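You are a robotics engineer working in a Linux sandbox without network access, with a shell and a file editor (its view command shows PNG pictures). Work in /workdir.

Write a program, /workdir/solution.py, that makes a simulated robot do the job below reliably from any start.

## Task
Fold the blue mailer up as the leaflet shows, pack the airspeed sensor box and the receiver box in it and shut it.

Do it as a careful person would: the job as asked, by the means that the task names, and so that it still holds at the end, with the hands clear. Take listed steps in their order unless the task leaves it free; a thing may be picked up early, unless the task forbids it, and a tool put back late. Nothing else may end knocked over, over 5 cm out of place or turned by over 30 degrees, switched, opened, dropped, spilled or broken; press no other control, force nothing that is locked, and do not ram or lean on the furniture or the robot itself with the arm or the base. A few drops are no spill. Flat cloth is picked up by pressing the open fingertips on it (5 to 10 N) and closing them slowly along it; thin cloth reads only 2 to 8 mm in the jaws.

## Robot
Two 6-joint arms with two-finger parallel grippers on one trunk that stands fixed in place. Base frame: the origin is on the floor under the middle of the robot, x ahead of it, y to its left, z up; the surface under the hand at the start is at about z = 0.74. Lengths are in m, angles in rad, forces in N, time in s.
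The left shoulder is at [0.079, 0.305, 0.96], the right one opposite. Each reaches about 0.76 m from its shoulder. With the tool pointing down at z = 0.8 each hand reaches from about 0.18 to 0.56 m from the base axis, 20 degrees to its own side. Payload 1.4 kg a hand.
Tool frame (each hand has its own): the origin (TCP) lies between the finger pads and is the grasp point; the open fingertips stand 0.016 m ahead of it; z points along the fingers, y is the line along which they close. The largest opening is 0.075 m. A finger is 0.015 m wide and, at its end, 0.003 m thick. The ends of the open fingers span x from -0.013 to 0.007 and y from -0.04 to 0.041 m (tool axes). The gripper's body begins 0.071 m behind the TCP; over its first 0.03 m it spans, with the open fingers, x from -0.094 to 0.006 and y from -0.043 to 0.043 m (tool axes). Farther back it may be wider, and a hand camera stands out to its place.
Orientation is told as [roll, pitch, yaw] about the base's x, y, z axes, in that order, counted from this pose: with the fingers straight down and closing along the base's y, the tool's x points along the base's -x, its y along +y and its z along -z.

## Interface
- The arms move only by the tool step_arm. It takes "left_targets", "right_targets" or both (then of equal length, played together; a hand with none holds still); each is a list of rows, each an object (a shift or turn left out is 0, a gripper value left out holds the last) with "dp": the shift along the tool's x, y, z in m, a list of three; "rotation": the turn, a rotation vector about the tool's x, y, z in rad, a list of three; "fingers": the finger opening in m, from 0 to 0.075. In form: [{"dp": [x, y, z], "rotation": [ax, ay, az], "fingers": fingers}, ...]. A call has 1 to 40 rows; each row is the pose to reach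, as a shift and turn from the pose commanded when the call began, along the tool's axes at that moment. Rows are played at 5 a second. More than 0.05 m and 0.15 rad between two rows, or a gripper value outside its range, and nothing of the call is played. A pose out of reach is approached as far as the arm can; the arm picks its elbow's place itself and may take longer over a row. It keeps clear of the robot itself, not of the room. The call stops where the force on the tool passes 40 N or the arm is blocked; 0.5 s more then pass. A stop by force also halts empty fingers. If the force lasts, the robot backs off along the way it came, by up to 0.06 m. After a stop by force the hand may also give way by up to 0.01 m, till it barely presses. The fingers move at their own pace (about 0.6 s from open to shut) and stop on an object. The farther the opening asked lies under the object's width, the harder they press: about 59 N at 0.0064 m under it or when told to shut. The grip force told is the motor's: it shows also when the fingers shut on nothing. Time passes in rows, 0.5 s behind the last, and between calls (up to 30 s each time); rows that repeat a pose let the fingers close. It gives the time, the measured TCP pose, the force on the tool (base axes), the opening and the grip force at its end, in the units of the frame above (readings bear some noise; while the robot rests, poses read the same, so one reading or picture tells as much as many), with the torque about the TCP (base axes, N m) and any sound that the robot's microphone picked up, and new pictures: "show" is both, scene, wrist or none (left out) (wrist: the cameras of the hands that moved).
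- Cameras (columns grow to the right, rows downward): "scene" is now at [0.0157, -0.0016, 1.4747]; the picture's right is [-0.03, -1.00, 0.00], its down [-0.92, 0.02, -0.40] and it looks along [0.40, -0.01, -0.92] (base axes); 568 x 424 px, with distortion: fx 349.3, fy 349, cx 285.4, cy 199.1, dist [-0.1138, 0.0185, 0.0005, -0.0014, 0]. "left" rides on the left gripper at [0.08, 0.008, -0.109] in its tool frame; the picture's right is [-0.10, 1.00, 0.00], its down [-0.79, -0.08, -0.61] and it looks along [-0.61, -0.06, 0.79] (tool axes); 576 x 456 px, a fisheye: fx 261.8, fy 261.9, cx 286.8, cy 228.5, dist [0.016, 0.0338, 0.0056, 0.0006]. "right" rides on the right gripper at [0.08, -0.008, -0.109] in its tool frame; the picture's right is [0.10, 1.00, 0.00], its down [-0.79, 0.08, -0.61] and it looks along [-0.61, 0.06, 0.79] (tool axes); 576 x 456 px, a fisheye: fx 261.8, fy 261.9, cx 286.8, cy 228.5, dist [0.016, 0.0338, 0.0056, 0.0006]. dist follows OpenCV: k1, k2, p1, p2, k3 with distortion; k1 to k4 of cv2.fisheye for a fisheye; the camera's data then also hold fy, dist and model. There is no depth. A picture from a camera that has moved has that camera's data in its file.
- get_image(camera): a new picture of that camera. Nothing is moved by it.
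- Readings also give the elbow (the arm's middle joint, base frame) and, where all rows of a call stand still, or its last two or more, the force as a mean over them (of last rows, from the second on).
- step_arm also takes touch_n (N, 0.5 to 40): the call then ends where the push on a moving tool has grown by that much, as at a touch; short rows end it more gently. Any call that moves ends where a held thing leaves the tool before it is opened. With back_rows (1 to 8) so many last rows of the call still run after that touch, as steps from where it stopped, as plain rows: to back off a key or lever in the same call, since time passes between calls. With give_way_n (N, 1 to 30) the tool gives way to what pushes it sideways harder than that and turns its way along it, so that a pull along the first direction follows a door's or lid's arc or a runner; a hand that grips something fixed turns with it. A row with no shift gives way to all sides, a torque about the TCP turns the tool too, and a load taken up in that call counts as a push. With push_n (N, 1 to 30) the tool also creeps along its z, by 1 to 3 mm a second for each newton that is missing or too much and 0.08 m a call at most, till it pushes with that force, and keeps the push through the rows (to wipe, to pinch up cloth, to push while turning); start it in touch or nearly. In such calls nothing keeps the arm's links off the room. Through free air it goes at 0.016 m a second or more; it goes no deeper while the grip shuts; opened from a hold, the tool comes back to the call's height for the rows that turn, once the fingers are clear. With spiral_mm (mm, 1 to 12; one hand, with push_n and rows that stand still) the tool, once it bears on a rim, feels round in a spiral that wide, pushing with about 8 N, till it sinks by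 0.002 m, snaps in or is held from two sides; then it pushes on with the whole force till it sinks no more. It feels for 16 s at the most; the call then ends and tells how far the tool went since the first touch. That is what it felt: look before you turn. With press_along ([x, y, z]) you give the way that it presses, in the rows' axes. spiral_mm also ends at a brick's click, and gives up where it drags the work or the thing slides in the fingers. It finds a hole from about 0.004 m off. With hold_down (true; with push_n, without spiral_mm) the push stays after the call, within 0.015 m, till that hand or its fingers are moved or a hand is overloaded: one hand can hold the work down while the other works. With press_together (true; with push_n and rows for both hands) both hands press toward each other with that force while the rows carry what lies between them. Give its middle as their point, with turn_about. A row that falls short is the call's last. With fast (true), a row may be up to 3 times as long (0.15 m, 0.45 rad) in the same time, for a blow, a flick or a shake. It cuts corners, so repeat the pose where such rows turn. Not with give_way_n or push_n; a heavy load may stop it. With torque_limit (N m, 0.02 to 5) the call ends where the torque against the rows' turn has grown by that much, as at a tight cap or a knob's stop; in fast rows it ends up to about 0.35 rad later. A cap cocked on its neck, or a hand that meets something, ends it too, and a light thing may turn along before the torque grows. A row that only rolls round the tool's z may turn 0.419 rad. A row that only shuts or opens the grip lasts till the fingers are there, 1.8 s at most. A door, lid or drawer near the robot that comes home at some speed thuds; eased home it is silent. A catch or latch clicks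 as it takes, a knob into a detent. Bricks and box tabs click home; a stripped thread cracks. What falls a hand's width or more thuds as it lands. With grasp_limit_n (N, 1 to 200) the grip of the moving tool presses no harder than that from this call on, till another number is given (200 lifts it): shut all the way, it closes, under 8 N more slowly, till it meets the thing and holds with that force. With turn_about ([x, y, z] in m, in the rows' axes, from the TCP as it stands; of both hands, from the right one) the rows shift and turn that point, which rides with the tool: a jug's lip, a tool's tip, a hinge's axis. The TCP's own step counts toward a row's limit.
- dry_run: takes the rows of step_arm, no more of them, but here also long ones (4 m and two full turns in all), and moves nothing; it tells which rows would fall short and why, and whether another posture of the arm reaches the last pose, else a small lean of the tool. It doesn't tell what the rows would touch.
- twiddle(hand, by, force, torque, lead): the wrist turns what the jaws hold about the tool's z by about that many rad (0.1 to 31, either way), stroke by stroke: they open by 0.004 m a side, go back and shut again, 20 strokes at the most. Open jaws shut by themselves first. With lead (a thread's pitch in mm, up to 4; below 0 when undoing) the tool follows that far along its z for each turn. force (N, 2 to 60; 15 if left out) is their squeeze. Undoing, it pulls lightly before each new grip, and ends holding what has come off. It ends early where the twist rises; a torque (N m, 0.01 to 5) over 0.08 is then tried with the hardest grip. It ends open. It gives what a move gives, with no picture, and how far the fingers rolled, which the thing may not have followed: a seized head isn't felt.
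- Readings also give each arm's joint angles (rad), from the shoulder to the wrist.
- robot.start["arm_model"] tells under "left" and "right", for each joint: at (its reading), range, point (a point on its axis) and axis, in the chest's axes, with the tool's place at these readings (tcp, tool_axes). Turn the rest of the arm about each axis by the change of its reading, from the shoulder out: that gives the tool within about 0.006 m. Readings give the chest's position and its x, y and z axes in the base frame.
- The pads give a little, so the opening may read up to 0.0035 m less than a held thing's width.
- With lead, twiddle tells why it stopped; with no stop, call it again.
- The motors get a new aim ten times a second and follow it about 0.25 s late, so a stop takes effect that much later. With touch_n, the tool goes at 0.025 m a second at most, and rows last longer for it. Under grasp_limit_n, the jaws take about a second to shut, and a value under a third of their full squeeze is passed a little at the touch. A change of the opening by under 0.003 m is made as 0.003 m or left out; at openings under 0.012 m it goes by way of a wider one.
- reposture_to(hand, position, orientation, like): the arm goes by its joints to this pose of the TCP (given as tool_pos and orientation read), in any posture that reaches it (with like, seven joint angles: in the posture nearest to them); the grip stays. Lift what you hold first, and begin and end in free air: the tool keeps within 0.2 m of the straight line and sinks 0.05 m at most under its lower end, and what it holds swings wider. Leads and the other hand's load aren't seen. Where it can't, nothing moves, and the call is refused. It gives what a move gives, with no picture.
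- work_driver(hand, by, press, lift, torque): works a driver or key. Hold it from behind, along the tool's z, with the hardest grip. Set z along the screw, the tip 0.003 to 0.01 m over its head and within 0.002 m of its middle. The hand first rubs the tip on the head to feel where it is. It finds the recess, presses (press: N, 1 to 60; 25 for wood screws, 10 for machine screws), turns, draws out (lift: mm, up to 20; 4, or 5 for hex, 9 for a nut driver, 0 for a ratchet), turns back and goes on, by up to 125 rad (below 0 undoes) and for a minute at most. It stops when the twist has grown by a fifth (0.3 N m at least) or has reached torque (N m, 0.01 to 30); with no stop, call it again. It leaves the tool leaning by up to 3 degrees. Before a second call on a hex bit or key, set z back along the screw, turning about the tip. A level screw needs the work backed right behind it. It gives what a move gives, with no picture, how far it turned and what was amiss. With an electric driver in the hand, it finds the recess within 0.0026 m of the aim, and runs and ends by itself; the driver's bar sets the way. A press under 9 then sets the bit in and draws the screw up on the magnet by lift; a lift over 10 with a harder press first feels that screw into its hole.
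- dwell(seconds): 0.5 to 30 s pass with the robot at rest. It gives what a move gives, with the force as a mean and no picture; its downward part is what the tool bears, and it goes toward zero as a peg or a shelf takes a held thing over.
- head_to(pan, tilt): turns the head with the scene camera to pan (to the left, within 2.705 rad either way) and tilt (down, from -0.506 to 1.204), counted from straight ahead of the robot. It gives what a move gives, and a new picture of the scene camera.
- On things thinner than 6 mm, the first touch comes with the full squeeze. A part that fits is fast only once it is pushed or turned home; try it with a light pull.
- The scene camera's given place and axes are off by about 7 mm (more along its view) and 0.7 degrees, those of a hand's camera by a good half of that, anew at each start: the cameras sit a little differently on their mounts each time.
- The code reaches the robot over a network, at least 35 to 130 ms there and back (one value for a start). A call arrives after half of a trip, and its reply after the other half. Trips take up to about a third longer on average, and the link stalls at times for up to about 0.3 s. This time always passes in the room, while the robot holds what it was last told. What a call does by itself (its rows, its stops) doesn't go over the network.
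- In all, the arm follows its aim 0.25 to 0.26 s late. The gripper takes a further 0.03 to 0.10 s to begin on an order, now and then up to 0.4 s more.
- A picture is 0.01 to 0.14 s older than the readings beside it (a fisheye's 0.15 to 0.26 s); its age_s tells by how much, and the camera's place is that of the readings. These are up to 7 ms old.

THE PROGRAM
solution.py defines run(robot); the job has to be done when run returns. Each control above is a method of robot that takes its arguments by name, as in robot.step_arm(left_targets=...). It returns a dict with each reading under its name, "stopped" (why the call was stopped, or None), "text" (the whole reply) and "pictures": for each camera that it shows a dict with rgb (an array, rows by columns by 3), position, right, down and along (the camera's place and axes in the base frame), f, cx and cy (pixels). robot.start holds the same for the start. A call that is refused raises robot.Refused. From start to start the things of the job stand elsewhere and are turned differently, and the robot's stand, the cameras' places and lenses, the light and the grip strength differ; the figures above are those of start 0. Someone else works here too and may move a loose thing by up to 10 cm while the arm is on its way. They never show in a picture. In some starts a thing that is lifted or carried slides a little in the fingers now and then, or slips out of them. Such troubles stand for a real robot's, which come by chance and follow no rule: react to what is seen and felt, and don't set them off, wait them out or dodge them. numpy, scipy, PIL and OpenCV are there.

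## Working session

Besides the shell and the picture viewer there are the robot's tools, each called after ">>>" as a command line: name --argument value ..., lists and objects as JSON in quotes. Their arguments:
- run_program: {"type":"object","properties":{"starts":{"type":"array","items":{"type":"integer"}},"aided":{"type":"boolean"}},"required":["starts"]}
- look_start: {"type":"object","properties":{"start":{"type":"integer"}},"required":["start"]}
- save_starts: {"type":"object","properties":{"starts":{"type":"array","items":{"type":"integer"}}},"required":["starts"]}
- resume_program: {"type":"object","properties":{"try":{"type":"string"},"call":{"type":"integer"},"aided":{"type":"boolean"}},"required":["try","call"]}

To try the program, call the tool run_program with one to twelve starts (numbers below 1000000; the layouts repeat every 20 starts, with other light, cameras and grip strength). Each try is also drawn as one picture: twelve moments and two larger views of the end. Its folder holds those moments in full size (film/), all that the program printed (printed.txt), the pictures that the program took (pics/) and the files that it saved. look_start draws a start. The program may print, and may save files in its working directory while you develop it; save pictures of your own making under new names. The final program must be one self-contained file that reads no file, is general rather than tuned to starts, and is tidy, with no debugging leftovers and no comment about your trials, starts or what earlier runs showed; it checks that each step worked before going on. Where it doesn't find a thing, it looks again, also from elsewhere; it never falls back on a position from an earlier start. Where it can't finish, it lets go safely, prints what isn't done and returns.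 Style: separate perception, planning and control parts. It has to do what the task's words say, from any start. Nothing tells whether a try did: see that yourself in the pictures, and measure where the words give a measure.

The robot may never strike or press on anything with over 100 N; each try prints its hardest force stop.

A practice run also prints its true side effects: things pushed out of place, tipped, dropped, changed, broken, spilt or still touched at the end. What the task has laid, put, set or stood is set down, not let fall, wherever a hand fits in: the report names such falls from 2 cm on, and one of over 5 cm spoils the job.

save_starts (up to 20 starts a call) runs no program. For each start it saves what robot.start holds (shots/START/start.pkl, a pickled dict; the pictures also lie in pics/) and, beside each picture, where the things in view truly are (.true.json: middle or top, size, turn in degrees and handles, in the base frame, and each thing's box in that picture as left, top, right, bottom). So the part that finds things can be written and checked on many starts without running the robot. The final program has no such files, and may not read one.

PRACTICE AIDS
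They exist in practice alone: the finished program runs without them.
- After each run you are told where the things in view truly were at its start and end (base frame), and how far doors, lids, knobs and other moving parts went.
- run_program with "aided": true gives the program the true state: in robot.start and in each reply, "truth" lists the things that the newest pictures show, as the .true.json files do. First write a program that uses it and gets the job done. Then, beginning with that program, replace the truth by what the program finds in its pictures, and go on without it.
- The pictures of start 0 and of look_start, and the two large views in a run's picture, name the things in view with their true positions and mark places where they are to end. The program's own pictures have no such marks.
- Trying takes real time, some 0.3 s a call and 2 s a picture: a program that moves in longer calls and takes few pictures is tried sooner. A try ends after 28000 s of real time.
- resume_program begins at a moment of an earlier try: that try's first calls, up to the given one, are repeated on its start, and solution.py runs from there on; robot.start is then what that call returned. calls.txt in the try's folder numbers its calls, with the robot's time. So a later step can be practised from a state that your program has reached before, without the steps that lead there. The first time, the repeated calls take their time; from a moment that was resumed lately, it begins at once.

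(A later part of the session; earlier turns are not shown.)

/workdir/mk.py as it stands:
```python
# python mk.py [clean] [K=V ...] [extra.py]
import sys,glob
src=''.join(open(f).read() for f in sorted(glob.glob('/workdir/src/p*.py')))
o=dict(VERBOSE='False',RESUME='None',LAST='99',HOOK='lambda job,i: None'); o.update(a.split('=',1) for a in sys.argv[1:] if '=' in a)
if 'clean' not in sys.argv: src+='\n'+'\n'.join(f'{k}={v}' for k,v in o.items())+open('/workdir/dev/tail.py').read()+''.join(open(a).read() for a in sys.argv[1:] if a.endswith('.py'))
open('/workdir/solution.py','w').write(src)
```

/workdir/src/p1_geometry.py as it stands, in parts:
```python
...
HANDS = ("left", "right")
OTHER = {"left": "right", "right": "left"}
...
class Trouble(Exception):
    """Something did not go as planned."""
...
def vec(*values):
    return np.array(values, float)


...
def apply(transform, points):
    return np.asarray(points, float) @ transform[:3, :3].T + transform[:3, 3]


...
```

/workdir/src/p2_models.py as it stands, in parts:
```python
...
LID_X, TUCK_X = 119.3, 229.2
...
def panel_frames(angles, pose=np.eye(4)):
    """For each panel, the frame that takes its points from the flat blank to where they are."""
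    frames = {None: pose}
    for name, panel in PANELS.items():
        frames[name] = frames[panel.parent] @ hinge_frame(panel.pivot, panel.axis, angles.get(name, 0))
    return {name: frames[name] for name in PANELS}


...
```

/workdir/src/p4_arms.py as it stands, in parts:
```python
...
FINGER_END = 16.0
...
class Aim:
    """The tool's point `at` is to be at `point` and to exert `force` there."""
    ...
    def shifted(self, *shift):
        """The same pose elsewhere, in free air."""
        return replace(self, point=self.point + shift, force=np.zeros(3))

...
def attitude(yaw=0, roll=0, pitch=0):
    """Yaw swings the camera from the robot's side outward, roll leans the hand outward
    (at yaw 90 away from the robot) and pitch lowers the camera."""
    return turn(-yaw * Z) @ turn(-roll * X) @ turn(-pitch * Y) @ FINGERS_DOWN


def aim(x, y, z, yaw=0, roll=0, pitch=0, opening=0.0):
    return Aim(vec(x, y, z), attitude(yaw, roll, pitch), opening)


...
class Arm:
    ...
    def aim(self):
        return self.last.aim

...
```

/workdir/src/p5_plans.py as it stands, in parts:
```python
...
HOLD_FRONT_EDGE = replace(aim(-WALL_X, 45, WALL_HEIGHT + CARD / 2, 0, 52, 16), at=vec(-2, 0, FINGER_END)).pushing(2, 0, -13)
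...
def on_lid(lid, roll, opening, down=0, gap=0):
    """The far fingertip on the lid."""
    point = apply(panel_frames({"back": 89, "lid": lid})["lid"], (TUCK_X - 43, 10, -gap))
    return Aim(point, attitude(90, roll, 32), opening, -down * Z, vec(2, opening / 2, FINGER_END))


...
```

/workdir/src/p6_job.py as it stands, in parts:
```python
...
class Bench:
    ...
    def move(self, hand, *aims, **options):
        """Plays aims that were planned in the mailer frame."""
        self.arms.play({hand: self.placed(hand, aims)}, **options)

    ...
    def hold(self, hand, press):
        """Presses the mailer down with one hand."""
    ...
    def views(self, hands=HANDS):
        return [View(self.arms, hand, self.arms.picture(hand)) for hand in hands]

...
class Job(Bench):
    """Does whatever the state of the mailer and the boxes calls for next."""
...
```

```bash
cd /workdir && cat src/p4_arms.py; cat tmp/x.py; cat tmp/lam.py; cat tmp/sh.py; cat dev/tail.py
```

```text
# ----------------------------------------------------------------------------------------
# Control
# ----------------------------------------------------------------------------------------

DRIVEN_JOINTS = [0, 1, 3, 4, 5, 6]
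JOINT_STIFFNESS = vec(80, 80, 80, 12, 12, 10) * 1000 * np.pi / 180   # N mm per degree
JOINT_LAG = vec(0.12, 0.25, 0.25, 0.2, 0.18, 0.16)                   # by which friction holds a joint back
MOST_LEAD = 140.0, 23.5                                              # of command over tool, lest it count as blocked
READY_JOINTS = vec(15, 25, 100, 35, 80, 0)
ZEROED_JOINTS = vec(0, 53, 134, -6, 75, 1)                           # where the tool's read position is best
FINGER_END = 16.0
CAMERA = vec(80, 0, -109)
TRUNK_X = 200.0                                                      # a camera nearer than this may meet the trunk


class Chain:
    """Kinematics of one arm in the table frame."""

    def __init__(self, start, hand):
        model = start["arm_model"][hand]
        chest = frame(nearest_turn(np.transpose(start["chest axes"])),
                      1000 * np.array(start["chest position"]) - TABLE_HEIGHT * Z)
        self.reference = np.degrees(model["at"])[DRIVEN_JOINTS]
        self.points = apply(chest, 1000 * np.array(model["point"])[DRIVEN_JOINTS])
        axes = np.array(model["axis"])[DRIVEN_JOINTS] @ chest[:3, :3].T
        self.axes = axes / norm(axes, axis=1, keepdims=True)
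        self.tool = chest @ frame(nearest_turn(np.transpose(model["tool_axes"])),
                                  1000 * np.array(model["tcp"]))
        self.low, self.high = np.degrees(model["range"])[DRIVEN_JOINTS].T

    def corrected(self, offsets, shift):
        """The chain that gives the true tool frame from joint readings with these offsets."""
        drift = self.forward(ZEROED_JOINTS + offsets)[0] - self.forward(ZEROED_JOINTS)[0]
        move, chain = frame(origin=shift - drift[:3, 3]), copy(self)
        chain.reference, chain.points, chain.tool = self.reference - offsets, apply(move, self.points), move @ self.tool
        return chain

    def forward(self, joints):
        """The tool frame, and a point and the direction of each joint axis."""
        link, points, axes = np.eye(4), [], []
        for point, axis, angle in zip(self.points, self.axes, joints - self.reference):
            points.append(apply(link, point))
            axes.append(link[:3, :3] @ axis)
            link = link @ hinge_frame(point, axis, angle)
        return link @ self.tool, np.array(points), np.array(axes)

    def inverse(self, tool, joints, at=(0, 0, 0), margin=0.0):
        """Joints for a tool frame. Near a joint limit the tool leans so that its point `at` stays.

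        Also returns how far that point misses and by how much the tool leans.
        """
        low, high = self.low + margin, self.high - margin
        low[2] += 2 * margin
        goal, weight = apply(tool, at), vec(1, 1, 1, 0.35, 0.35, 0.35)
        for _ in range(60):
            now, points, axes = self.forward(joints)
            point = apply(now, at)
            error = np.r_[goal - point, turn_vector(tool[:3, :3] @ now[:3, :3].T)]
            jacobian = np.vstack([np.radians(np.cross(axes, point - points)).T, axes.T])
            free = np.ones(6, bool)
            while True:
                moving = jacobian * weight[:, None] * free
                step = np.linalg.solve(moving.T @ moving + 1e-5 * np.eye(6), moving.T @ (error * weight))
                stuck = ((joints <= low) & (step < 0)) | ((joints >= high) & (step > 0))
                if not stuck.any():
                    break
                free &= ~stuck
            step *= 15 / max(np.abs(step).max(), 15)
            before, joints = joints, np.clip(joints + step, low, high)
            if np.abs(joints - before).max() < 1e-3:
                break
        return joints, norm(error[:3]), norm(error[3:])


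@dataclass
class Aim:
    """The tool's point `at` is to be at `point` and to exert `force` there."""
    point: np.ndarray
    attitude: np.ndarray
    opening: float = 0.0
    force: np.ndarray = field(default_factory=lambda: np.zeros(3))
    at: np.ndarray = field(default_factory=lambda: FINGER_END * Z)

    @property
    def tool(self):
        return frame(self.attitude, self.point - self.attitude @ self.at)

    def moved(self, transform):
        rotation = transform[:3, :3]
        return Aim(apply(transform, self.point), rotation @ self.attitude, self.opening,
                   rotation @ self.force, self.at)

    def for_hand(self, hand):
        flip = vec(1, SIGN[hand], 1)
        return Aim(self.point * flip, self.attitude * flip * flip[:, None], self.opening,
                   self.force * flip, self.at * flip)

    def pushing(self, *force):
        return replace(self, force=vec(*force))

    def opened(self, opening):
        return replace(self, opening=opening)

    def shifted(self, *shift):
        """The same pose elsewhere, in free air."""
        return replace(self, point=self.point + shift, force=np.zeros(3))

    def landing(self):
        """Aims that come down gently on this one."""
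        return [self.shifted(0, 0, height) for height in (20, 9, 5, 1)] + [self]

    def backed(self, distance):
        return self.shifted(*(-distance * self.attitude[:, 2]))

    def steps_to(self, goal, stride):
        """Evenly spaced aims from here to the goal."""
        start = apply(self.tool, goal.at)
        swing = turn_vector(self.attitude.T @ goal.attitude)
        count = 1 + int(max(norm(goal.point - start) / stride, norm(swing) / max(0.21 * stride, 2),
                            norm((goal.tool - self.tool)[:3, 3]) / 35, norm(goal.force - self.force) / 3))
        return [Aim(start + t * (goal.point - start), self.attitude @ turn(t * swing),
                    self.opening + t * (goal.opening - self.opening),
                    self.force + t * (goal.force - self.force), goal.at)
                for t in np.arange(1, count + 1) / count]


def attitude(yaw=0, roll=0, pitch=0):
    """Yaw swings the camera from the robot's side outward, roll leans the hand outward
    (at yaw 90 away from the robot) and pitch lowers the camera."""
    return turn(-yaw * Z) @ turn(-roll * X) @ turn(-pitch * Y) @ FINGERS_DOWN


def aim(x, y, z, yaw=0, roll=0, pitch=0, opening=0.0):
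    return Aim(vec(x, y, z), attitude(yaw, roll, pitch), opening)


@dataclass
class Row:
    """An aim, the joints for it and the way they last turned, and the frame to command."""
    aim: Aim
    joints: np.ndarray
    heading: np.ndarray
    command: np.ndarray

    def split_to(self, row):
        """The next row, with more before it if it is too far for one."""
        step = inv(self.command) @ row.command
        shift, swing = step[:3, 3], turn_vector(step[:3, :3])
        count = 1 + int(max(norm(shift) / 48, norm(swing) / 8.4))
        return [replace(row, command=self.command @ frame(turn(t * swing), t * shift))
                for t in np.arange(1, count + 1) / count]


class Arm:
    """What is known of one arm: its last command, its readings and their errors."""

    def __init__(self, start, hand):
        self.hand, self.read_chain = hand, Chain(start, hand)
        self.mount = np.zeros(6)          # shift and turn of the camera on its mount
        self.sag = 0.0                    # how much lower the fingers are felt to be than the camera tells
        self.calibrate(np.zeros(12))
        self.note(start)
        self.anchor(self.opening)
        self.adrift = False               # whether the robot's command may differ from the last row

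    def calibrate(self, errors):
        """Errors: of the six joint readings, of the arm's place and of the camera's turn about the fingertips."""
        self.errors = errors.copy()
        self.chain = self.read_chain.corrected(errors[:6], errors[6:9] - self.sag * Z)

    def note(self, reply):
        hand = self.hand
        self.reading = frame(Rotation.from_euler("xyz", reply[hand + "_orientation"]).as_matrix() @ FINGERS_DOWN,
                             1000 * np.array(reply[hand + "_tool_pos"]) - TABLE_HEIGHT * Z)
        rough = np.degrees(reply[hand + "_joint angles"])[DRIVEN_JOINTS]
        self.joints = self.read_chain.inverse(self.reading, rough, margin=-3)[0]
        self.opening = 1000 * reply[hand + "_gripper_width"]

    def anchor(self, opening):
        """Takes the place where the arm is for the one that it was told."""
        tool = self.tool
        here = Aim(apply(tool, FINGER_END * Z), tool[:3, :3], opening)
        self.last, self.adrift = Row(here, self.joints, np.zeros(6), self.reading), True

    def restate(self):
        """Brings the last aim in line with a new calibration."""
        tool = self.chain.forward(self.last.joints)[0]
        self.last.aim = replace(self.aim, point=apply(tool, self.aim.at), attitude=tool[:3, :3])

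    @property
    def tool(self):
        return self.chain.forward(self.joints)[0]

    @property
    def aim(self):
        return self.last.aim

    @property
    def miss(self):
        return apply(self.tool, self.aim.at) - self.aim.point

    @property
    def softness(self):
        """By how many mm the aimed point gives way to each N."""
        tool, points, axes = self.chain.forward(self.joints)
        levers = np.cross(axes, apply(tool, self.aim.at) - points)
        return levers.T * np.radians(1 / JOINT_STIFFNESS) @ levers + 0.8 * np.eye(3)

    def reaches(self, goal, lean=3):
        _, miss, leaning = self.chain.inverse(goal.tool, READY_JOINTS, goal.at, margin=6)
        return miss < 2 and leaning < lean and apply(goal.tool, CAMERA)[0] > TRUNK_X

    def plan(self, aims, stride):
        """Rows that take the soft joints through the aims, against their friction and the forces."""
        rows = [self.last]
        for goal in aims:
            for step in rows[-1].aim.steps_to(goal, stride):
                joints, miss, lean = self.chain.inverse(step.tool, rows[-1].joints, step.at, margin=6)
                if miss > 5 or lean > 25:
                    raise Trouble(f"a place is out of the {self.hand} arm's reach")
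                tool, points, axes = self.chain.forward(joints)
                torque = np.cross(axes, apply(tool, step.at) - points) @ step.force
                heading = np.clip(rows[-1].heading + 2 * (joints - rows[-1].joints), -1, 1)
                lead = torque / JOINT_STIFFNESS
                lead /= max(1, norm(np.radians(lead) @ np.cross(axes, tool[:3, 3] - points)) / MOST_LEAD[0],
                            norm(lead @ axes) / MOST_LEAD[1])
                told = np.clip(joints + lead + heading * JOINT_LAG, self.chain.low + 1, self.chain.high - 1)
                rows += rows[-1].split_to(Row(step, joints, heading, self.read_chain.forward(told)[0]))
        return rows[1:]


class Arms:
    """Plays aims, given in the table frame, on both arms."""

    def __init__(self, robot):
        self.robot = robot
        self.arm = {hand: Arm(robot.start, hand) for hand in HANDS}
        self.clicks = 0

    def __getitem__(self, hand):
        return self.arm[hand]

    def call(self, control, **options):
        try:
            reply = getattr(self.robot, control)(**options)
        except self.robot.Refused as refusal:
            raise Trouble(f"refused: {refusal}") from refusal
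        if control != "get_image":
            for arm in self.arm.values():
                arm.note(reply)
        self.clicks += sum(line.count("click") for line in reply["text"].splitlines() if "heard" in line)
        return reply

    def picture(self, hand):
        return self.call("get_image", camera=hand)["pictures"][hand]

    def wait(self, seconds):
        self.call("dwell", seconds=seconds)

    def play(self, paths, stride=30, rest=1, holding=False, **options):
        """Moves each named hand through its aims and rests for some rows.

        Unless the hand is `holding` something, it goes on when a thing leaves its fingers.
        """
        plans = {hand: self[hand].plan(aims, stride) for hand, aims in paths.items()}
        count = max(map(len, plans.values())) + rest
        plans = {hand: plan + plan[-1:] * (count - len(plan)) for hand, plan in plans.items()}
        while count:
            reply = self.send({hand: plan[:40] for hand, plan in plans.items()}, **options)
            done, stop = min(count, 40), reply["stopped"] or ("out of reach" in reply["text"] and "a row fell short")
            if stop:
                moving = list(plans)
                if reply["stopped"]:    # a stop takes the command off the resting hand, too
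                    plans = {hand: plans.get(hand, [self[hand].last] * count) for hand in HANDS}
                for hand in plans:
                    self[hand].anchor(self[hand].opening if hand in moving and not holding else self[hand].aim.opening)
                if holding or "held thing" not in stop:
                    raise Trouble(stop)
                done = min(int(re.search(r"row (\d+)", stop).group(1)), done) - 1
                ways = {hand: self[hand].last.split_to(plan[done]) for hand, plan in plans.items()}
                longest = max(map(len, ways.values()))
                plans = {hand: way + way[-1:] * (longest - len(way)) + plans[hand][done + 1:]
                         for hand, way in ways.items()}
            else:
                plans = {hand: plan[done:] for hand, plan in plans.items()}
            count = max(map(len, plans.values()))

    def track(self, hand, aims, limit, mask=np.eye(3), **options):
        """Goes from aim to aim, adding up to `limit` to their force as the hand is found to lag."""
        arm, extra = self[hand], np.zeros(3)
        for goal, part in zip(aims, np.broadcast_to(mask, (len(aims), 3, 3))):
            self.play({hand: [replace(goal, force=goal.force + part @ extra)]}, rest=0, **options)
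            extra = part @ extra - 0.7 * np.linalg.pinv(part @ arm.softness @ part, 1e-3) @ arm.miss
            extra *= limit / max(norm(extra), limit)

    def send(self, plans, **options):
        for hand, plan in plans.items():
            origin = inv(self[hand].last.command)
            steps = [(origin @ row.command, row.aim.opening) for row in plan]
            options[hand + "_targets"] = [
                dict(dp=(step[:3, 3] / 1000).tolist(), rotation=np.radians(turn_vector(step[:3, :3])).tolist(),
                     fingers=float(np.clip(opening, 0, 75)) / 1000) for step, opening in steps]
        reply = self.call("step_arm", show="none", **options)
        for hand, plan in plans.items():
            self[hand].last = plan[-1]
        return reply

    def resync(self, hand):
        """Tells the arm its last command outright; rows are relative and lose it at a stop."""
        command = self[hand].last.command
        self.call("reposture_to", hand=hand, position=((command[:3, 3] + TABLE_HEIGHT * Z) / 1000).tolist(),
                  orientation=Rotation.from_matrix(command[:3, :3] @ FINGERS_DOWN).as_euler("xyz").tolist(),
                  like=np.insert(np.radians(self[hand].last.joints), 2, 0).tolist())
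        self[hand].adrift = False


def shut_lid(self):
    hand = HANDS[int(self.mailer.place[1] < 0)]
    self.hold(OTHER[hand], HOLD_FRONT_EDGE)
    near, bend, lead, press = shutting(self.mailer["lid"], self.mailer["tuck"])
    self.move(hand, *near); self.views([OTHER[hand]])
    last=near[-1]
    for b in bend:
        for a in last.steps_to(b,14): self.move(hand, a, rest=0)
        last=b
    raise Trouble("x")
Job.shut_lid=shut_lid
Job.attempt=lambda s,step,*a: step(*a)
# near fingertip in the tuck's frame
exec(open('/workdir/dev/real.py').read()); np.set_printoptions(precision=1)
D=pickle.load(open(f'/workdir/runs/{sys.argv[1]}/dev.pkl','rb')); K={}; P=None; h=(sys.argv+['left'])[2]
for t in D['trace']:
    K.update(t['ang']); P=t['place'] if t['place'] is not None else P
    if h in t['hands'] and t['step']=='shut_lid' and P is not None:
        v=t['hands'][h]; f=Mailer(P,K).frames; s=SIGN[h]
        n=apply(v[6],(2,-s*v[3]/2,16)); fa=apply(v[6],(2,s*v[3]/2,16)); a=apply(inv(f['tuck']),n); b=apply(inv(f['lid']),fa)
        print(t['n'],f"t{t['time']:.1f} x{P[0]:.0f} L={K['lid']:.0f} T={K['tuck']:.0f}{'' if 'tuck' in t['ang'] else '?'} near {a[0]-TUCK_X:.0f}/{-a[2]:.0f} far {TUCK_X-b[0]:.0f}/{-b[2]:.0f} w{v[3]:.0f} g{v[4]:.0f} m",v[1][::2],'F',v[5][::2])
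# python tmp/sh.py run : crops of both cameras for every look of the shut
exec(open('/workdir/dev/real.py').read())
D,A=load(sys.argv[1]); R=[[],[]]
for L in [L for L in D['looks'] if len(L['shots'])==2][:6]:
    V=views_of(A,L)
    for r,v in zip(R,V):
        im=wire(v,None,1,False); im=im[0:270,160:400] if v.arm.hand==(sys.argv+['left'])[2] else im[60:330,220:460]
        im=im.copy(); cv2.putText(im,str(L['n']),(5,20),0,.6,(0,255,255)); r.append(im)
sheet(R[0]+R[1],len(R[0]))

# ---------------- dev tail ----------------
import pickle,time,traceback,glob,os
np.set_printoptions(precision=1,suppress=True,linewidth=200)
NAMES={'front wall':'front','back wall':'back','lid':'lid','tuck flap':'tuck'}
for w_ in HANDS:
    for k_,v_ in (('outer wall','outer'),('wall top','top'),('inner wall','inner'),('back ear','back ear'),('front ear','front ear'),('lid wing','wing')): NAMES[w_+' '+k_]=w_+' '+v_
def ab(n): return {'front':'F','back':'B','lid':'L','tuck':'T'}.get(n) or n[0]+{'outer':'O','top':'P','inner':'I','back ear':'BE','front ear':'FE','wing':'W'}[n.split(' ',1)[1]]
def true_mailer(T):
    m=T.get('blue mailer'); P={NAMES[k[12:]]:t for k,t in T.items() if k[12:] in NAMES and k.startswith('blue mailer') and 'now' in t}; a={k:t['now'] for k,t in P.items()}
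    if not m: return None,a
    A=[(0,0)];B=[m['centre'][:2]]
    for n,p in {'front':(-56.4,0),'back':(56.4,0),'left outer':(0,93.2),'right outer':(0,-93.2)}.items():
        if n in P and 'pivot' in P[n]: A.append(p); B.append(P[n]['pivot'][:2])
    A=np.array(A,float);B=1000*np.array(B); yaw=(m['yaw']+180)%180-90
    if len(A)>2:
        u=A-A.mean(0); b=B-B.mean(0); yaw=np.clip(np.degrees(np.arctan2((u[:,0]*b[:,1]-u[:,1]*b[:,0]).sum(),(u*b).sum())),yaw-.5,yaw+.5)
    place=np.r_[B.mean(0)-turn(yaw*Z)[:2,:2]@A.mean(0),yaw]
    for n,s,kids in (('back',1,('lid','left back ear','right back ear')),('front',-1,('left front ear','right front ear'))):
        v=[apply(inv(flat_frame(*place)),1000*np.array(P[k]['pivot'])-740*Z) for k in kids if k in P and 'pivot' in P[k]]
        if n not in a and v and not m['tilt']: a[n]=float(np.degrees(np.arctan2(v[0][2]-1.3,s*v[0][0]-56.4)).round())
    return place,a
class Spy:
    def __init__(s,robot): s.robot=robot; s.start=robot.start; s.Refused=robot.Refused; s.n=0; s.truth={}; s.trace=[]; s.time=0
    def __getattr__(s,name):
        def f(**kw):
            s.n+=1; r=getattr(s.robot,name)(**kw); s.truth.update({t['name']:t for t in r.get('truth',[])}); s.time=r.get('time',s.time)
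            odd=[l[:110] for l in r['text'].split('\n') if 'reach' in l or 'heard' in l and 'click, click' not in l or 'stop' in l.lower()]
            if odd: print('  !!',s.n,odd)
            s.last=r; return r
        return f
def fmt(a,keys=None): return ' '.join(f'{ab(k)}={v:.0f}' for k,v in a.items() if (k in keys if keys is not None else abs(v)>=1))
DEV=dict(G=np.eye(4),looks=[],states={},step='',known={},trace=[])
def shot(v): return dict(hand=v.arm.hand,pic={**v.picture,'rgb':cv2.imencode('.png',v.picture['rgb'])[1]},arms={a.hand:(a.reading,a.joints,a.opening) for a,_,_ in v.stance})
_views=Bench.views
def views(s,hands=HANDS):
    spy=s.arms.robot; spy.truth={}; V=_views(s,hands)
    for v in V: v.shot=shot(v); v.truth=dict(spy.truth)
    DEV['looks'].append(dict(step=DEV['step'],n=spy.n,shots=[v.shot for v in V],truth=dict(spy.truth),prior=s.mailer and (s.mailer.place,dict(s.mailer.angles)),doubts=dict(s.doubts),items=[i.place for i in s.items],tool={h:s.arms[h].tool for h in HANDS},known=dict(DEV['known'])))
    return V
Bench.views=views
def gauged(place):
    M=DEV['G']@flat_frame(*place); return vec(M[0,3],M[1,3],turn_vector(M[:3,:3])[2])
_look=Bench.look
def look(s,V):
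    doubts=dict(s.doubts); before=s.mailer.place; d=_look(s,V); spy=s.arms.robot; T={k:t for v in V for k,t in v.truth.items()}; place,ang=true_mailer(T); DEV['known'].update(ang)
    DEV['looks'][-1].update(result=(s.mailer.place,dict(s.mailer.angles)),shots=[v.shot for v in V],truth=T); note=''
    if place is not None:
        e=s.mailer.place-gauged(place); bad={k:v for k,v in ang.items() if abs(s.mailer[k]-v)>6 and k[-3:] not in ('top','ner')}
        if norm(e*[1,1,2])>6: note+=f' PLACE-ERR{e}'
        if bad: note+=' TRUE '+fmt(bad,bad)+' EST '+fmt(s.mailer.angles,bad)
    DEV['line']=f"({s.mailer.place[0]:.0f} {s.mailer.place[1]:.0f} {s.mailer.place[2]:.0f}) "+fmt({**s.mailer.angles,**ang},doubts)
    if (note and (len(V)>1 or doubts or 'PLACE' in note)) or VERBOSE: print(f'  look {spy.n}',note)
    return d
Bench.look=look
_play=Arms.play
def play(s,paths,**k):
    _play(s,paths,**k); spy=s.robot; place,ang=true_mailer({t['name']:t for t in spy.last.get('truth',[])}); DEV['known'].update(ang)
    DEV['trace'].append(dict(step=DEV['step'],n=spy.n,time=spy.time,place=None if place is None else gauged(place),ang=ang,tilt=spy.truth.get('blue mailer',{}).get('tilt'),
        hands={h:(s[h].aim.point,s[h].miss,s[h].aim.force,s[h].opening,spy.last.get(h+'_finger_force'),s[h].aim.force-np.linalg.solve(s[h].softness,s[h].miss),s[h].tool) for h in paths},items={n:spy.truth[n] for n in ('airspeed sensor box','receiver box') if n in spy.truth}))
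Arms.play=play
def run(robot):
    spy=Spy(robot); first=0
    if RESUME:
        name=RESUME[0] if isinstance(RESUME[0],str) else [n for n in RESUME if n[0].split('start')[1]==os.getcwd().split('start')[1]][0]
        name,n=RESUME if isinstance(name,str) else name
        old=pickle.load(open(f'/workdir/runs/{name}/dev.pkl','rb')); spy.start=old['start']; job=Job(spy); spy.n=n
        DEV.update(G=old['G'],states={k:v for k,v in old['states'].items() if k<=spy.n}); first,state=DEV['states'][spy.n]; thaw(job,state)
    else: job=Job(spy)
    DEV['start']={k:v for k,v in spy.start.items() if k!='pictures'}
    try:
        for i in range(first,first+LAST):
            DEV['states'][spy.n]=(i,freeze(job)); step=HOOK(job,i-first) or next(job.open_steps(),None)
            if not step: print('DONE',spy.n,f't{spy.time:.0f}'); break
            DEV['step']=step[0].__name__+''.join(' '+getattr(a,'colour',str(a)) for a in step[1:]); n0=spy.n; DEV['line']=''
            try: job.attempt(*step)
            finally: print(f'{DEV["step"]} @{n0}',DEV['line'])
            if step[0].__name__=='survey' and job.mailer:
                place,_=true_mailer(spy.truth)
                if place is not None: DEV['G']=job.mailer.pose@inv(flat_frame(*place))
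        DEV['states'][spy.n]=(i+1,freeze(job))
    except Exception as e: print('FAILED',spy.n,repr(e),'' if isinstance(e,Trouble) else traceback.format_exc()[-900:])
    finally:
        DEV['cal']={h:(job.arms[h].errors,job.arms[h].mount,job.arms[h].sag) for h in HANDS}; DEV['clear']=job.clear; pickle.dump(DEV,open('dev.pkl','wb'))
def plain(o):
    if isinstance(o,(Aim,Row,Mailer,Item)): return ('@',type(o).__name__,{k:plain(v) for k,v in vars(o).items() if k!='frames'})
    if isinstance(o,Counter): return copy(o)
    if isinstance(o,list): return [plain(v) for v in o]
    if isinstance(o,dict): return {k:plain(v) for k,v in o.items()}
    return copy(o)
def rich(o):
    if isinstance(o,tuple) and len(o)==3 and isinstance(o[0],str) and o[0]=='@': return globals()[o[1]](**{k:rich(v) for k,v in o[2].items()})
    if isinstance(o,(Counter,set)): return copy(o)
    if isinstance(o,list): return [rich(v) for v in o]
    if isinstance(o,dict): return {k:rich(v) for k,v in o.items()}
    return o
def freeze(job): return plain({k:v for k,v in vars(job).items() if k!='arms'}),{h:plain({k:v for k,v in vars(job.arms[h]).items() if 'chain' not in k}) for h in HANDS},job.arms.clicks
def thaw(job,state):
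    vars(job).update(rich(state[0])); job.arms.clicks=state[2]
    for h in HANDS: vars(job.arms[h]).update(rich(state[1][h])); job.arms[h].calibrate(job.arms[h].errors)
```

```bash
cd /workdir && cat src/p1_geometry.py src/p2_models.py; sed -n '/^def astride_lid/,/^# ---/p' runs/090_start9/solution.py; sed -n '/def shut_lid/,/^    def /p' runs/090_start9/solution.py
```

```text
"""Folds a blue mailer, packs two small boxes in it and shuts it.

Lengths are in mm, angles in degrees and forces in N, unless stated otherwise.
The table frame is the base frame raised to the table top. The mailer frame lies under
the middle of the mailer's floor, with x towards the lid. Motions are planned for the
left hand and the left half of the mailer, and mirrored for the right.
"""
import re
from collections import Counter
from contextlib import suppress
from copy import copy
from dataclasses import dataclass, field, replace
from functools import cached_property

import cv2
import numpy as np
from numpy.linalg import inv, norm
from scipy.ndimage import map_coordinates
from scipy.optimize import least_squares
from scipy.spatial.transform import Rotation

HANDS = ("left", "right")
OTHER = {"left": "right", "right": "left"}
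SIGN = {"left": 1, "right": -1}
TABLE_HEIGHT = 740.0


class Trouble(Exception):
    """Something did not go as planned."""


# ----------------------------------------------------------------------------------------
# Geometry
# ----------------------------------------------------------------------------------------

X, Y, Z = np.eye(3)
FINGERS_DOWN = np.diag([-1.0, 1.0, -1.0])


def vec(*values):
    return np.array(values, float)


def cos_sin(angle):
    return np.cos(np.radians(angle)), np.sin(np.radians(angle))


def turn(vector):
    """Rotation matrix of a rotation vector."""
    return cv2.Rodrigues(np.radians(np.asarray(vector, float)))[0]


def turn_vector(matrix):
    return np.degrees(Rotation.from_matrix(matrix).as_rotvec())


def nearest_turn(matrix):
    u, _, vt = np.linalg.svd(np.asarray(matrix, float))
    return u @ vt


def frame(rotation=np.eye(3), origin=(0, 0, 0)):
    result = np.eye(4)
    result[:3, :3], result[:3, 3] = rotation, origin
    return result


def flat_frame(x, y, yaw):
    return frame(turn(yaw * Z), (x, y, 0))


def hinge_frame(point, axis, angle):
    rotation = turn(angle * axis)
    return frame(rotation, point - rotation @ point)


def apply(transform, points):
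    return np.asarray(points, float) @ transform[:3, :3].T + transform[:3, 3]


def twist(point, axis):
    """Spatial velocity of a turn by one degree about a line."""
    return np.radians(np.r_[axis, np.cross(point, axis)])


def slide(direction):
    """Spatial velocity of a shift by one mm."""
    return np.r_[0, 0, 0, direction]


def rectangle(x0, x1, y0, y1):
    return [(x0, y0), (x1, y0), (x1, y1), (x0, y1)]


def mirrored(half):
    """Whole outline from its left half."""
    return half + [(x, -y) for x, y in half[::-1]]

# ----------------------------------------------------------------------------------------
# Shapes of the mailer, the boxes and the hands
# ----------------------------------------------------------------------------------------

CARD = 2.6
WALL_X, SIDE_Y, WALL_HEIGHT = 56.4, 93.2, 63.1
LID_X, TUCK_X = 119.3, 229.2
EAR_Y, INNER_Y, INNER_END, WING_Y, WING_END = 90.0, 163.0, 223.6, 82.0, 136.0


@dataclass
class Panel:
    """A piece of the flat blank, hinged on its parent."""
    parent: str
    pivot: np.ndarray
    axis: np.ndarray
    outline: np.ndarray


def make_panels():
    """The floor, walls, lid and tuck, and the side panels named "left ear" and so on."""
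    def panel(parent, x, y, axis, outline):
        return Panel(parent, vec(x, y, CARD / 2), axis, np.array(outline, float))

    panels = {
        "floor": panel(None, 0, 0, Z, rectangle(-WALL_X, WALL_X, -SIDE_Y, SIDE_Y)),
        "front": panel("floor", -WALL_X, 0, Y, mirrored(
            [(-109.5, 2), (-112.4, 7), (-119.5, 10), (-119.5, EAR_Y), (-WALL_X, EAR_Y)])),
        "back": panel("floor", WALL_X, 0, -Y, rectangle(WALL_X, LID_X, -EAR_Y, EAR_Y)),
        "lid": panel("back", LID_X, 0, -Y, rectangle(LID_X, TUCK_X, -WING_Y, WING_Y)),
        "tuck": panel("lid", TUCK_X, 0, -Y, mirrored(
            [(TUCK_X, 77.6), (268, 77.6), (278, 75), (285.3, 67.6), (288, 57.6)])),
    }
    ear = [(59.6, EAR_Y), (117.2, EAR_Y), (115.6, 119), (101.2, 141.6), (60, 141.6)]
    wing = [(120.4, WING_Y), (126.8, 100), (135, 111.5), (144, 120), (156, 129), (168.8, WING_END),
            (204, WING_END), (223, 84), (223, WING_Y)]
    for side in HANDS:
        for name, parent, y, outline in (
                ("back ear", "back", EAR_Y, ear),
                ("front ear", "front", EAR_Y, [(-x, y) for x, y in ear]),
                ("outer", "floor", SIDE_Y, rectangle(-57.2, 57.2, SIDE_Y, 156.3)),
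                ("top", side + " outer", 156.3, rectangle(-53.4, 53.4, 156.3, INNER_Y)),
                ("inner", side + " top", INNER_Y,
                 [(-53.4, INNER_Y), (53.4, INNER_Y), (50.6, INNER_END), (-50.6, INNER_END)]),
                ("wing", "lid", WING_Y, wing)):
            panels[f"{side} {name}"] = panel(parent, 0, SIGN[side] * y, SIGN[side] * X,
                                             np.array(outline) * [1, SIGN[side]])
    return panels


PANELS = make_panels()
PANEL_NUMBER = {name: number for number, name in enumerate(PANELS)}


def carried_by(crease):
    """Names of the panels that turn with a crease."""
    return [crease] + [name for child, panel in PANELS.items() if panel.parent == crease
                       for name in carried_by(child)]


def panel_frames(angles, pose=np.eye(4)):
    """For each panel, the frame that takes its points from the flat blank to where they are."""
    frames = {None: pose}
    for name, panel in PANELS.items():
        frames[name] = frames[panel.parent] @ hinge_frame(panel.pivot, panel.axis, angles.get(name, 0))
    return {name: frames[name] for name in PANELS}


class Blank:
    """The flat blank as a map of its panels and as points along their edges."""
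    CORNER = vec(-130, -235)

    def __init__(self):
        self.map = np.full((860, 940), -1, np.int16)
        points, normals, owners = [], [], []
        for number, panel in enumerate(PANELS.values()):
            corners = panel.outline
            cv2.fillPoly(self.map, [np.int32(2 * (corners - self.CORNER))[:, ::-1]], number)
            way = np.sign(cv2.contourArea(np.float32(corners), oriented=True))
            for a, b in zip(corners, np.roll(corners, -1, 0)):
                count = int(norm(b - a) / 5)
                for t in (np.arange(count) + 0.5) / max(count, 1):
                    points.append([*(a + t * (b - a)), CARD / 2])
                    normals.append(way * vec(b[1] - a[1], a[0] - b[0], 0) / norm(b - a))
                    owners.append(number)
        self.points, self.normals, self.owners = np.array(points), np.array(normals), np.array(owners)
        self.cut = self.panel_at(self.points + 1.2 * self.normals) < 0
        self.rims = [np.array([[*(a + t * (b - a)), CARD / 2]
                               for a, b in zip(panel.outline, np.roll(panel.outline, -1, 0))
                               for t in np.arange(0, 1, 1 / (1 + int(norm(b - a) / 25)))])
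                     for panel in PANELS.values()]

    def panel_at(self, points):
        cell = np.clip(2 * (points[..., :2] - self.CORNER), 0, np.array(self.map.shape) - 1).astype(int)
        return self.map[cell[..., 0], cell[..., 1]]

    def first_met(self, frames, eye, points):
        """How far along the ray to each point (1 is at the point) a panel is met, and which one."""
        origins = (eye - frames[:, None, :3, 3]) @ frames[:, :3, :3]
        rays = (points - eye) @ frames[:, :3, :3]
        along = (CARD / 2 - origins[..., 2]) / (rays[..., 2] + 1e-9)
        hit = (along > 0) & (self.panel_at(origins + along[..., None] * rays) == np.arange(len(frames))[:, None])
        along = np.where(hit, along, np.inf)
        return along.min(0), along.argmin(0)


BLANK = Blank()


@dataclass(frozen=True)
class Mailer:
    """Where the mailer is (x, y, yaw) and how far each crease is folded."""
    place: np.ndarray
    angles: dict = field(default_factory=dict)
    lift: np.ndarray = field(default_factory=lambda: np.zeros(3))   # height, roll and pitch of its floor

    @property
    def pose(self):
        return flat_frame(*self.place)

    @cached_property
    def frames(self):
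        return panel_frames(self.angles, self.pose @ frame(turn([*self.lift[1:], 0]), self.lift[0] * Z))

    def __getitem__(self, crease):
        return self.angles.get(crease, 0.0)

    def folded(self, angles):
        return replace(self, angles={**self.angles, **angles})

    def edges(self):
        """Points along the panels' edges, the way out of the panel at each and the panel's normal."""
        placed = np.array(list(self.frames.values()))[BLANK.owners]
        points, outward = (np.einsum("nij,nj->ni", placed[:, :3, :3], each) for each in (BLANK.points, BLANK.normals))
        return points + placed[:, :3, 3], outward, placed[:, :3, 2]

    def faces(self):
        return [apply(placed, rim) for placed, rim in zip(self.frames.values(), BLANK.rims)]


@dataclass
class Item:
    """A box to be packed; its place is x, y and the yaw of its long side."""
    name: str
    colour: str
    size: np.ndarray
    place: np.ndarray = None
    packed: bool = False

    def __str__(self):
        return self.name

    def corners(self, place, margin=0.0):
        x, y = self.size[:2] / 2 + margin
        return apply(flat_frame(*place), block(-x, x, -y, y, 0, self.size[2]))


def block(x0, x1, y0, y1, z0, z1):
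    return np.array([(x, y, z) for x in (x0, x1) for y in (y0, y1) for z in (z0, z1)], float)


def hand_parts(opening):
    """Convex pieces of a hand, in its tool frame."""
    parts = [block(-94, 6, -43, 43, -101, -71), block(-77, -11, -33, 33, -270, -101)]
    for sign in (1, -1):
        sections = [[(x, sign * (opening / 2 + y), z) for x in (x0, x1) for y in (0, thickness)]
                    for z, x0, x1, thickness in ((16, -8, 3, 2.5), (-12, -29, 4, 6), (-42, -55, 6, 17),
                                                 (-58, -99, 7, 23), (-72, -99, 8, 23))]
        parts += [np.array(a + b, float) for a, b in zip(sections, sections[1:])]
    return parts

def astride_lid(lid, tuck, lever, down, roll=None, opening=None, gap=0):
    """The near fingertip on the tuck flap; the far one as far from their crease on the lid, unless told."""
    frames = panel_frames({"back": 89.3, "lid": lid, "tuck": tuck})
    near = apply(frames["tuck"], (TUCK_X + lever, 10, -gap))
    ahead, _, up = apply(frames["lid"], (TUCK_X - lever, 10, -gap)) - near
    if roll is None:
        roll, opening = np.degrees(np.arctan2(-up, ahead)), np.hypot(ahead, up)
    return Aim(near, attitude(90, roll, 32), opening, -down * Z, vec(2, -opening / 2, FINGER_END))


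def on_lid(lid, roll, opening, down=0, gap=0):
    """The far fingertip on the lid."""
    point = apply(panel_frames({"back": 89.3, "lid": lid})["lid"], (TUCK_X - 45, 10, -gap))
    return Aim(point, attitude(90, roll, 32), opening, -down * Z, vec(2, opening / 2, FINGER_END))


def shutting(first_lid, first_tuck):
    """One quick move: the tuck flap is bent under, led in behind the front wall and the lid pressed home."""
    start = astride_lid(first_lid + 1, first_tuck, 50, 0, -8 - first_lid, 60, gap=8)
    bend = [astride_lid(first_lid + lid, tuck, 50, down, roll - first_lid, opening) for lid, tuck, down, roll, opening in (
        (1, 55, 0, 0, 60), (4, 75, 1.5, 4, 60), (8, 97, 2.5, 8, 60), (12, 120, 2.5, 14, 56)) if tuck > first_tuck]
    lead = [astride_lid(lid, 124, lever, down) for lid, lever, down in (
        (15, 48, 2.5), (30, 47, 2), (45, 46, 2), (57, 45, 2), (65, 45, 2)) if lid > first_lid + 12]
    press = [on_lid(*values) for values in (
        (67, -25, 46, 2), (70, -10, 52, 2), (78, 5, 52, 2), (88, 10, 40, 3), (90, 10, 40, 6))]
    return [aim(-50, 90, 245, 90, -20, 35, 60), start.shifted(-10, 10, 20), start], bend + lead + press


# ----------------------------------------------------------------------------------------
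    def shut_lid(self):
        hand, lid = HANDS[int(self.mailer.place[1] < 0)], self.mailer["lid"]
        if lid < 60:
            near, shut = shutting(lid, self.mailer["tuck"])
        else:
            near, shut = [on_lid(lid, 5, 40, gap=70), on_lid(lid, 5, 40, gap=10)], [on_lid(90, 10, 40, 3), on_lid(90, 10, 40, 8)]
        self.move(hand, *near)
        self.move(hand, *shut, rest=3)
        self.move(hand, on_lid(90, 10, 40), on_lid(90, 10, 40, gap=60), rest=0)
        self.expect(hand, lid=(91, -8, 95), tuck=(88, 20, 110))

    # How things stand

    def right_place(self):
```

```bash
cd /workdir && cat > tmp/x.py <<'EOF'

def astride_lid(lid, tuck, lever, push, drag, roll=None, opening=None, gap=0):
    frames = panel_frames({"back": 89, "lid": lid, "tuck": tuck})
    near = apply(frames["tuck"], (TUCK_X + lever, 10, -gap))
    ahead, _, up = apply(frames["lid"], (TUCK_X - lever, 10, 0)) - near
    if roll is None:
        roll, opening = np.degrees(np.arctan2(-up, ahead)), np.hypot(ahead, up) + 8
    return Aim(near, attitude(90, roll, 32), opening, frames["tuck"][:3, :3] @ vec(drag, 0, push), vec(2, -opening / 2, FINGER_END))

def shutting(first_lid, first_tuck):
    start = astride_lid(first_lid, first_tuck, 51, 0, 0, -6 - first_lid / 2, 66, gap=10)
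    bend = [astride_lid(first_lid + 10, first_tuck + 2, 51, .35, -.2, -5, 66)] + [astride_lid(lid, tuck, lever, push, drag, roll, 66)
            for lid, tuck, lever, push, drag, roll in ((19, 50, 51, .7, -.4, -3), (23, 62, 50, 1.2, -.7, 0), (25, 80, 49, 1.8, -.7, 3), (26, 98, 48, 2.2, -.3, 5))
            if tuck > first_tuck+4]
    lead = [astride_lid(lid, 116, lever, 3.5, drag) for lid, lever, drag in ((27, 47, .4), (40, 46, .8), (52, 45, .9), (66, 44, 1))]
    press = [on_lid(*values) for values in (
        (68, -25, 50, 2), (71, -10, 52, 2), (79, 5, 52, 2), (88, 10, 40, 3), (90, 10, 40, 6))]
    return [aim(-50, 90, 245, 90, -20, 35, 66), start.shifted(-10, 10, 20), start], bend, lead, press

def shut_lid(self):
    hand = HANDS[int(self.mailer.place[1] < 0)]
    self.hold(OTHER[hand], HOLD_FRONT_EDGE)
    near, bend, lead, press = shutting(self.mailer["lid"], self.mailer["tuck"])
    self.move(hand, *near); self.views([OTHER[hand]])
    for b in bend+lead+press[:2]:
        self.move(hand, b, rest=0, stride=12)
    self.holder = None
    self.move(OTHER[hand], HOLD_FRONT_EDGE.shifted(0, 0, 2), HOLD_FRONT_EDGE.shifted(-15, 10, 6), HOLD_FRONT_EDGE.shifted(-30, 60, 25), stride=40, rest=0)
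    for b in press[2:]:
        self.move(hand, b, rest=0)
    self.move(hand, on_lid(90, 10, 40), on_lid(90, 10, 40, gap=60), rest=0)
    raise Trouble("x")
Job.shut_lid=shut_lid
Job.attempt=lambda s,step,*a: step(*a)
EOF
python mk.py "RESUME=('090_start16',410)" tmp/x.py
```

```text
(no output)
```

>>> resume_program --try "090_start16" --call 410 --aided true

```text
start 16: the program ran to its end; ended at 919 s after 23 calls; force stops 0; side effects: spares lid is still touched; spares flap is still touched; picture: runs/101_start16/film.png
truly, at the start (base frame, m): blue mailer middle [0.33, 0.063, 0.741], turned -112.0 degrees; airspeed sensor box middle [0.54, 0.311, 0.749], turned 151.0 degrees; blue mailer inside top [0.334, 0.061, 0.743], turned -112.0 degrees; receiver box middle [0.476, -0.178, 0.749], turned 22.0 degrees; clamp bar middle [0.387, -0.465, 0.746], turned -90.0 degrees; blue mailer left front ear middle [0.293, 0.202, 0.741], turned to -0.0 degrees (shut 90.0, open 0.0); blue mailer left wall top middle [0.39, 0.211, 0.741], turned to 0.0 degrees (shut 90.0, open 0.0); peg strip middle [0.387, -0.615, 0.749], turned -90.0 degrees; blue mailer left outer wall middle [0.377, 0.179, 0.741], turned to -0.0 degrees (shut 90.0, open 0.0); blue mailer left inner wall middle [0.403, 0.243, 0.741], turned to 0.0 degrees (shut 90.0, open 0.0); battery pack middle [0.407, -0.315, 0.75], turned -86.0 degrees; blue mailer front wall middle [0.249, 0.096, 0.741], turned to 0.0 degrees (shut 90.0, open 0.0); blue mailer left back ear middle [0.454, 0.137, 0.741], turned to 0.0 degrees (shut 90.0, open 0.0); autopilot middle [0.512, -0.315, 0.748], turned -180.0 degrees; blue mailer back wall middle [0.412, 0.03, 0.741], turned to -0.0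 degrees (shut 90.0, open 0.0); trailing edge strip middle [0.417, 0.462, 0.76], turned 0.0 degrees
truly, at the end (base frame, m): blue mailer middle [0.343, 0.068, 0.758], turned -89.0 degrees; airspeed sensor box middle [0.346, 0.1, 0.769], turned -178.0 degrees; blue mailer inside top [0.347, 0.068, 0.758], turned -89.0 degrees; receiver box middle [0.344, 0.039, 0.768], turned 2.0 degrees; blue mailer lid middle [0.421, 0.068, 0.863], turned to -1.5 degrees (shut 90.0, open 0.0); blue mailer right wall top middle [0.357, -0.023, 0.818], turned to 80.7 degrees (shut 90.0, open 0.0); blue mailer tuck flap middle [0.409, 0.067, 0.931], turned to 70.1 degrees (shut 90.0, open 0.0); blue mailer right outer wall middle [0.351, -0.026, 0.787], turned to 89.6 degrees (shut 90.0, open 0.0); blue mailer left lid wing middle [0.397, 0.147, 0.869], turned to 96.0 degrees (shut 90.0, open 0.0); blue mailer right inner wall middle [0.351, -0.019, 0.788], turned to 98.6 degrees (shut 90.0, open 0.0); blue mailer right lid wing middle [0.401, -0.011, 0.867], turned to 98.8 degrees (shut 90.0, open 0.0); blue mailer left wall top middle [0.352, 0.157, 0.822], turned to 79.5 degrees (shut 90.0, open 0.0); blue mailer back wall middle [0.404, 0.069, 0.778], turned to 90.2 degrees (shut 90.0, open 0.0); blue mailer left inner wall middle [0.347, 0.154, 0.792], turned to 99.8 degrees (shut 90.0, open 0.0); blue mailer left outer wall middle [0.346, 0.161, 0.79], turned to 89.7 degrees (shut 90.0, open 0.0); blue mailer front wall middle [0.294, 0.066, 0.799], turned to 90.6 degrees (shut 90.0, open 0.0)
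truly, parts that move: blue mailer left front ear turns from 90 (shut) to 0 (open) degrees: -0 at the start, -0 to -0 on the way, -0 at the end; blue mailer left wall top turns from 90 (shut) to 0 (open) degrees: 0 at the start, 0 to 79.5 on the way, 79.5 at the end; blue mailer left outer wall turns from 90 (shut) to 0 (open) degrees: -0 at the start, -0 to 89.7 on the way, 89.7 at the end; blue mailer left inner wall turns from 90 (shut) to 0 (open) degrees: 0 at the start, 0 to 99.8 on the way, 99.8 at the end; blue mailer front wall turns from 90 (shut) to 0 (open) degrees: 0 at the start, 0 to 91.2 on the way, 90.6 at the end; blue mailer left back ear turns from 90 (shut) to 0 (open) degrees: 0 at the start, 0 to 0 on the way, 0 at the end; blue mailer back wall turns from 90 (shut) to 0 (open) degrees: -0 at the start, -0 to 91.2 on the way, 90.2 at the end; blue mailer right wall top turns from 90 (shut) to 0 (open) degrees: 80.6 at the start, 80.6 to 80.7 on the way, 80.7 at the end
shut_lid @410 (422 64 1) 
FAILED 433 Trouble('x')
```

```bash
cd /workdir && python tmp/lam.py 101_start16; cat runs/101_start16/printed.txt | tail
```

```text
416 t897.8 x421 L=1 T=39 near 51/6 far -51/38 w66 g0 m [-0.2 -0.6] F [0. 0.]
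418 t899.2 x421 L=10 T=48 near 47/5 far -30/33 w66 g0 m [5.6 2.2] F [-0.7 -0.9]
419 t900.2 x421 L=14 T=54 near 46/5 far -20/29 w66 g0 m [7.  2.9] F [-0.7 -1.4]
420 t901.2 x421 L=19 T=64 near 45/3 far -3/23 w66 g0 m [6.1 3.7] F [-0.1 -2.2]
421 t902.1 x421 L=23 T=81 near 43/2 far 19/16 w66 g0 m [3.  3.1] F [ 0.8 -2.6]
422 t903.1 x421 L=23 T=100 near 43/1 far 37/14 w66 g1 m [2.  3.1] F [ 1.2 -2.7]
423 t904.1 x421 L=23 T=116 near 44/-0 far 47/11 w60 g1 m [1.6 5.2] F [ 2.4 -4.1]
424 t905.8 x421 L=33 T=116 near 50/0 far 48/6 w60 g0 m [-0.1  4.7] F [ 3.2 -3.7]
425 t907.4 x421 L=20 T=69 near 33/-68 far 49/2 w58 g0 m [22.1  9.3] F [-0.  -1.1]
426 t909.2 x421 L=31 T=72 near 32/-68 far 47/5 w58 g0 m [24.6 18.5] F [ 0.1 -1.7]
427 t910.5 x421 L=31 T=65 near 26/-67 far 49/-2 w51 g10 m [25.6 24.1] F [-3.6 -3.2]
428 t912.3 x421 L=19 T=67 near 29/-68 far 51/-3 w52 g13 m [38.6 31. ] F [-4.4 -4.2]
430 t915.6 x421 L=8 T=68 near 29/-70 far 53/-3 w51 g12 m [52.2 41.2] F [-4.6 -7.2]
431 t916.4 x422 L=14 T=70 near 13/-60 far 57/15 w50 g48 m [64.4 50. ] F [-5.7 -9.8]
432 t917.4 x425 L=31 T=70 near -9/-55 far 73/34 w50 g48 m [75. 47.] F [-8.2 -9.9]
433 t919.3 x342 L=-2 T=70 near 11/-47 far 45/22 w50 g48 m [5.2 2.2] F [-0.6 -0.7]
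shut_lid @410 (422 64 1) 
FAILED 433 Trouble('x') 
```

View /workdir/runs/101_start16/film.png

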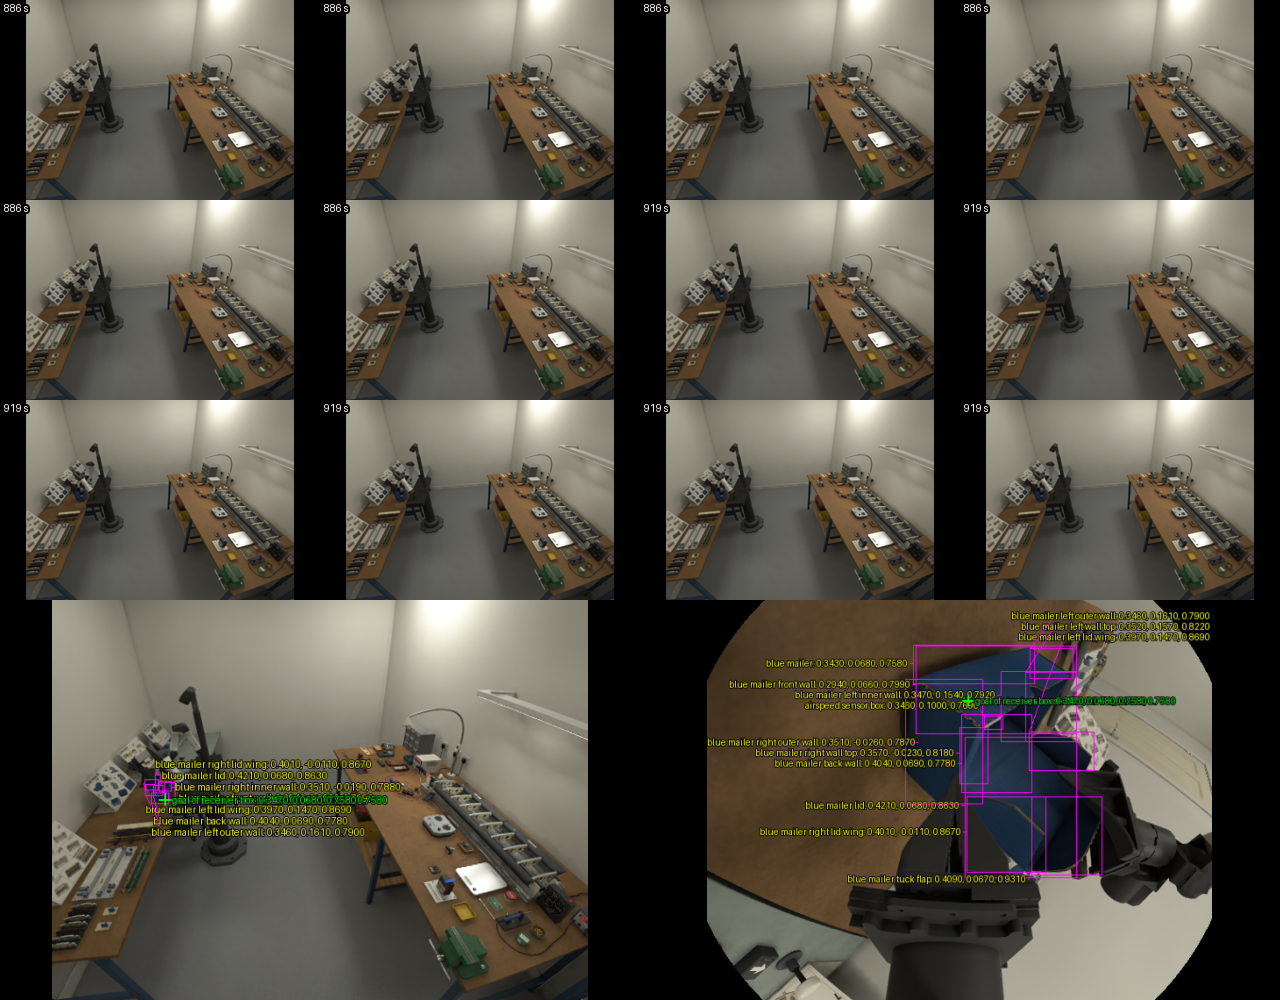

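```bash
cd /workdir && sed -i 's/np.hypot(ahead, up) + 8/np.hypot(ahead, up) - 4/; s/((27, 47, .4), (40, 46, .8), (52, 45, .9), (66, 44, 1))/((27, 46, .4), (40, 45, .8), (52, 44, .9), (66, 43, 1))/; s/self.move(hand, b, rest=0, stride=12)/self.move(hand, b, rest=0, stride=12, grasp_limit_n=8)/; s/(68, -25, 50, 2)/(68, -25, 46, 2)/' tmp/x.py && python mk.py "RESUME=('090_start16',410)" tmp/x.py
```

```text
(no output)
```

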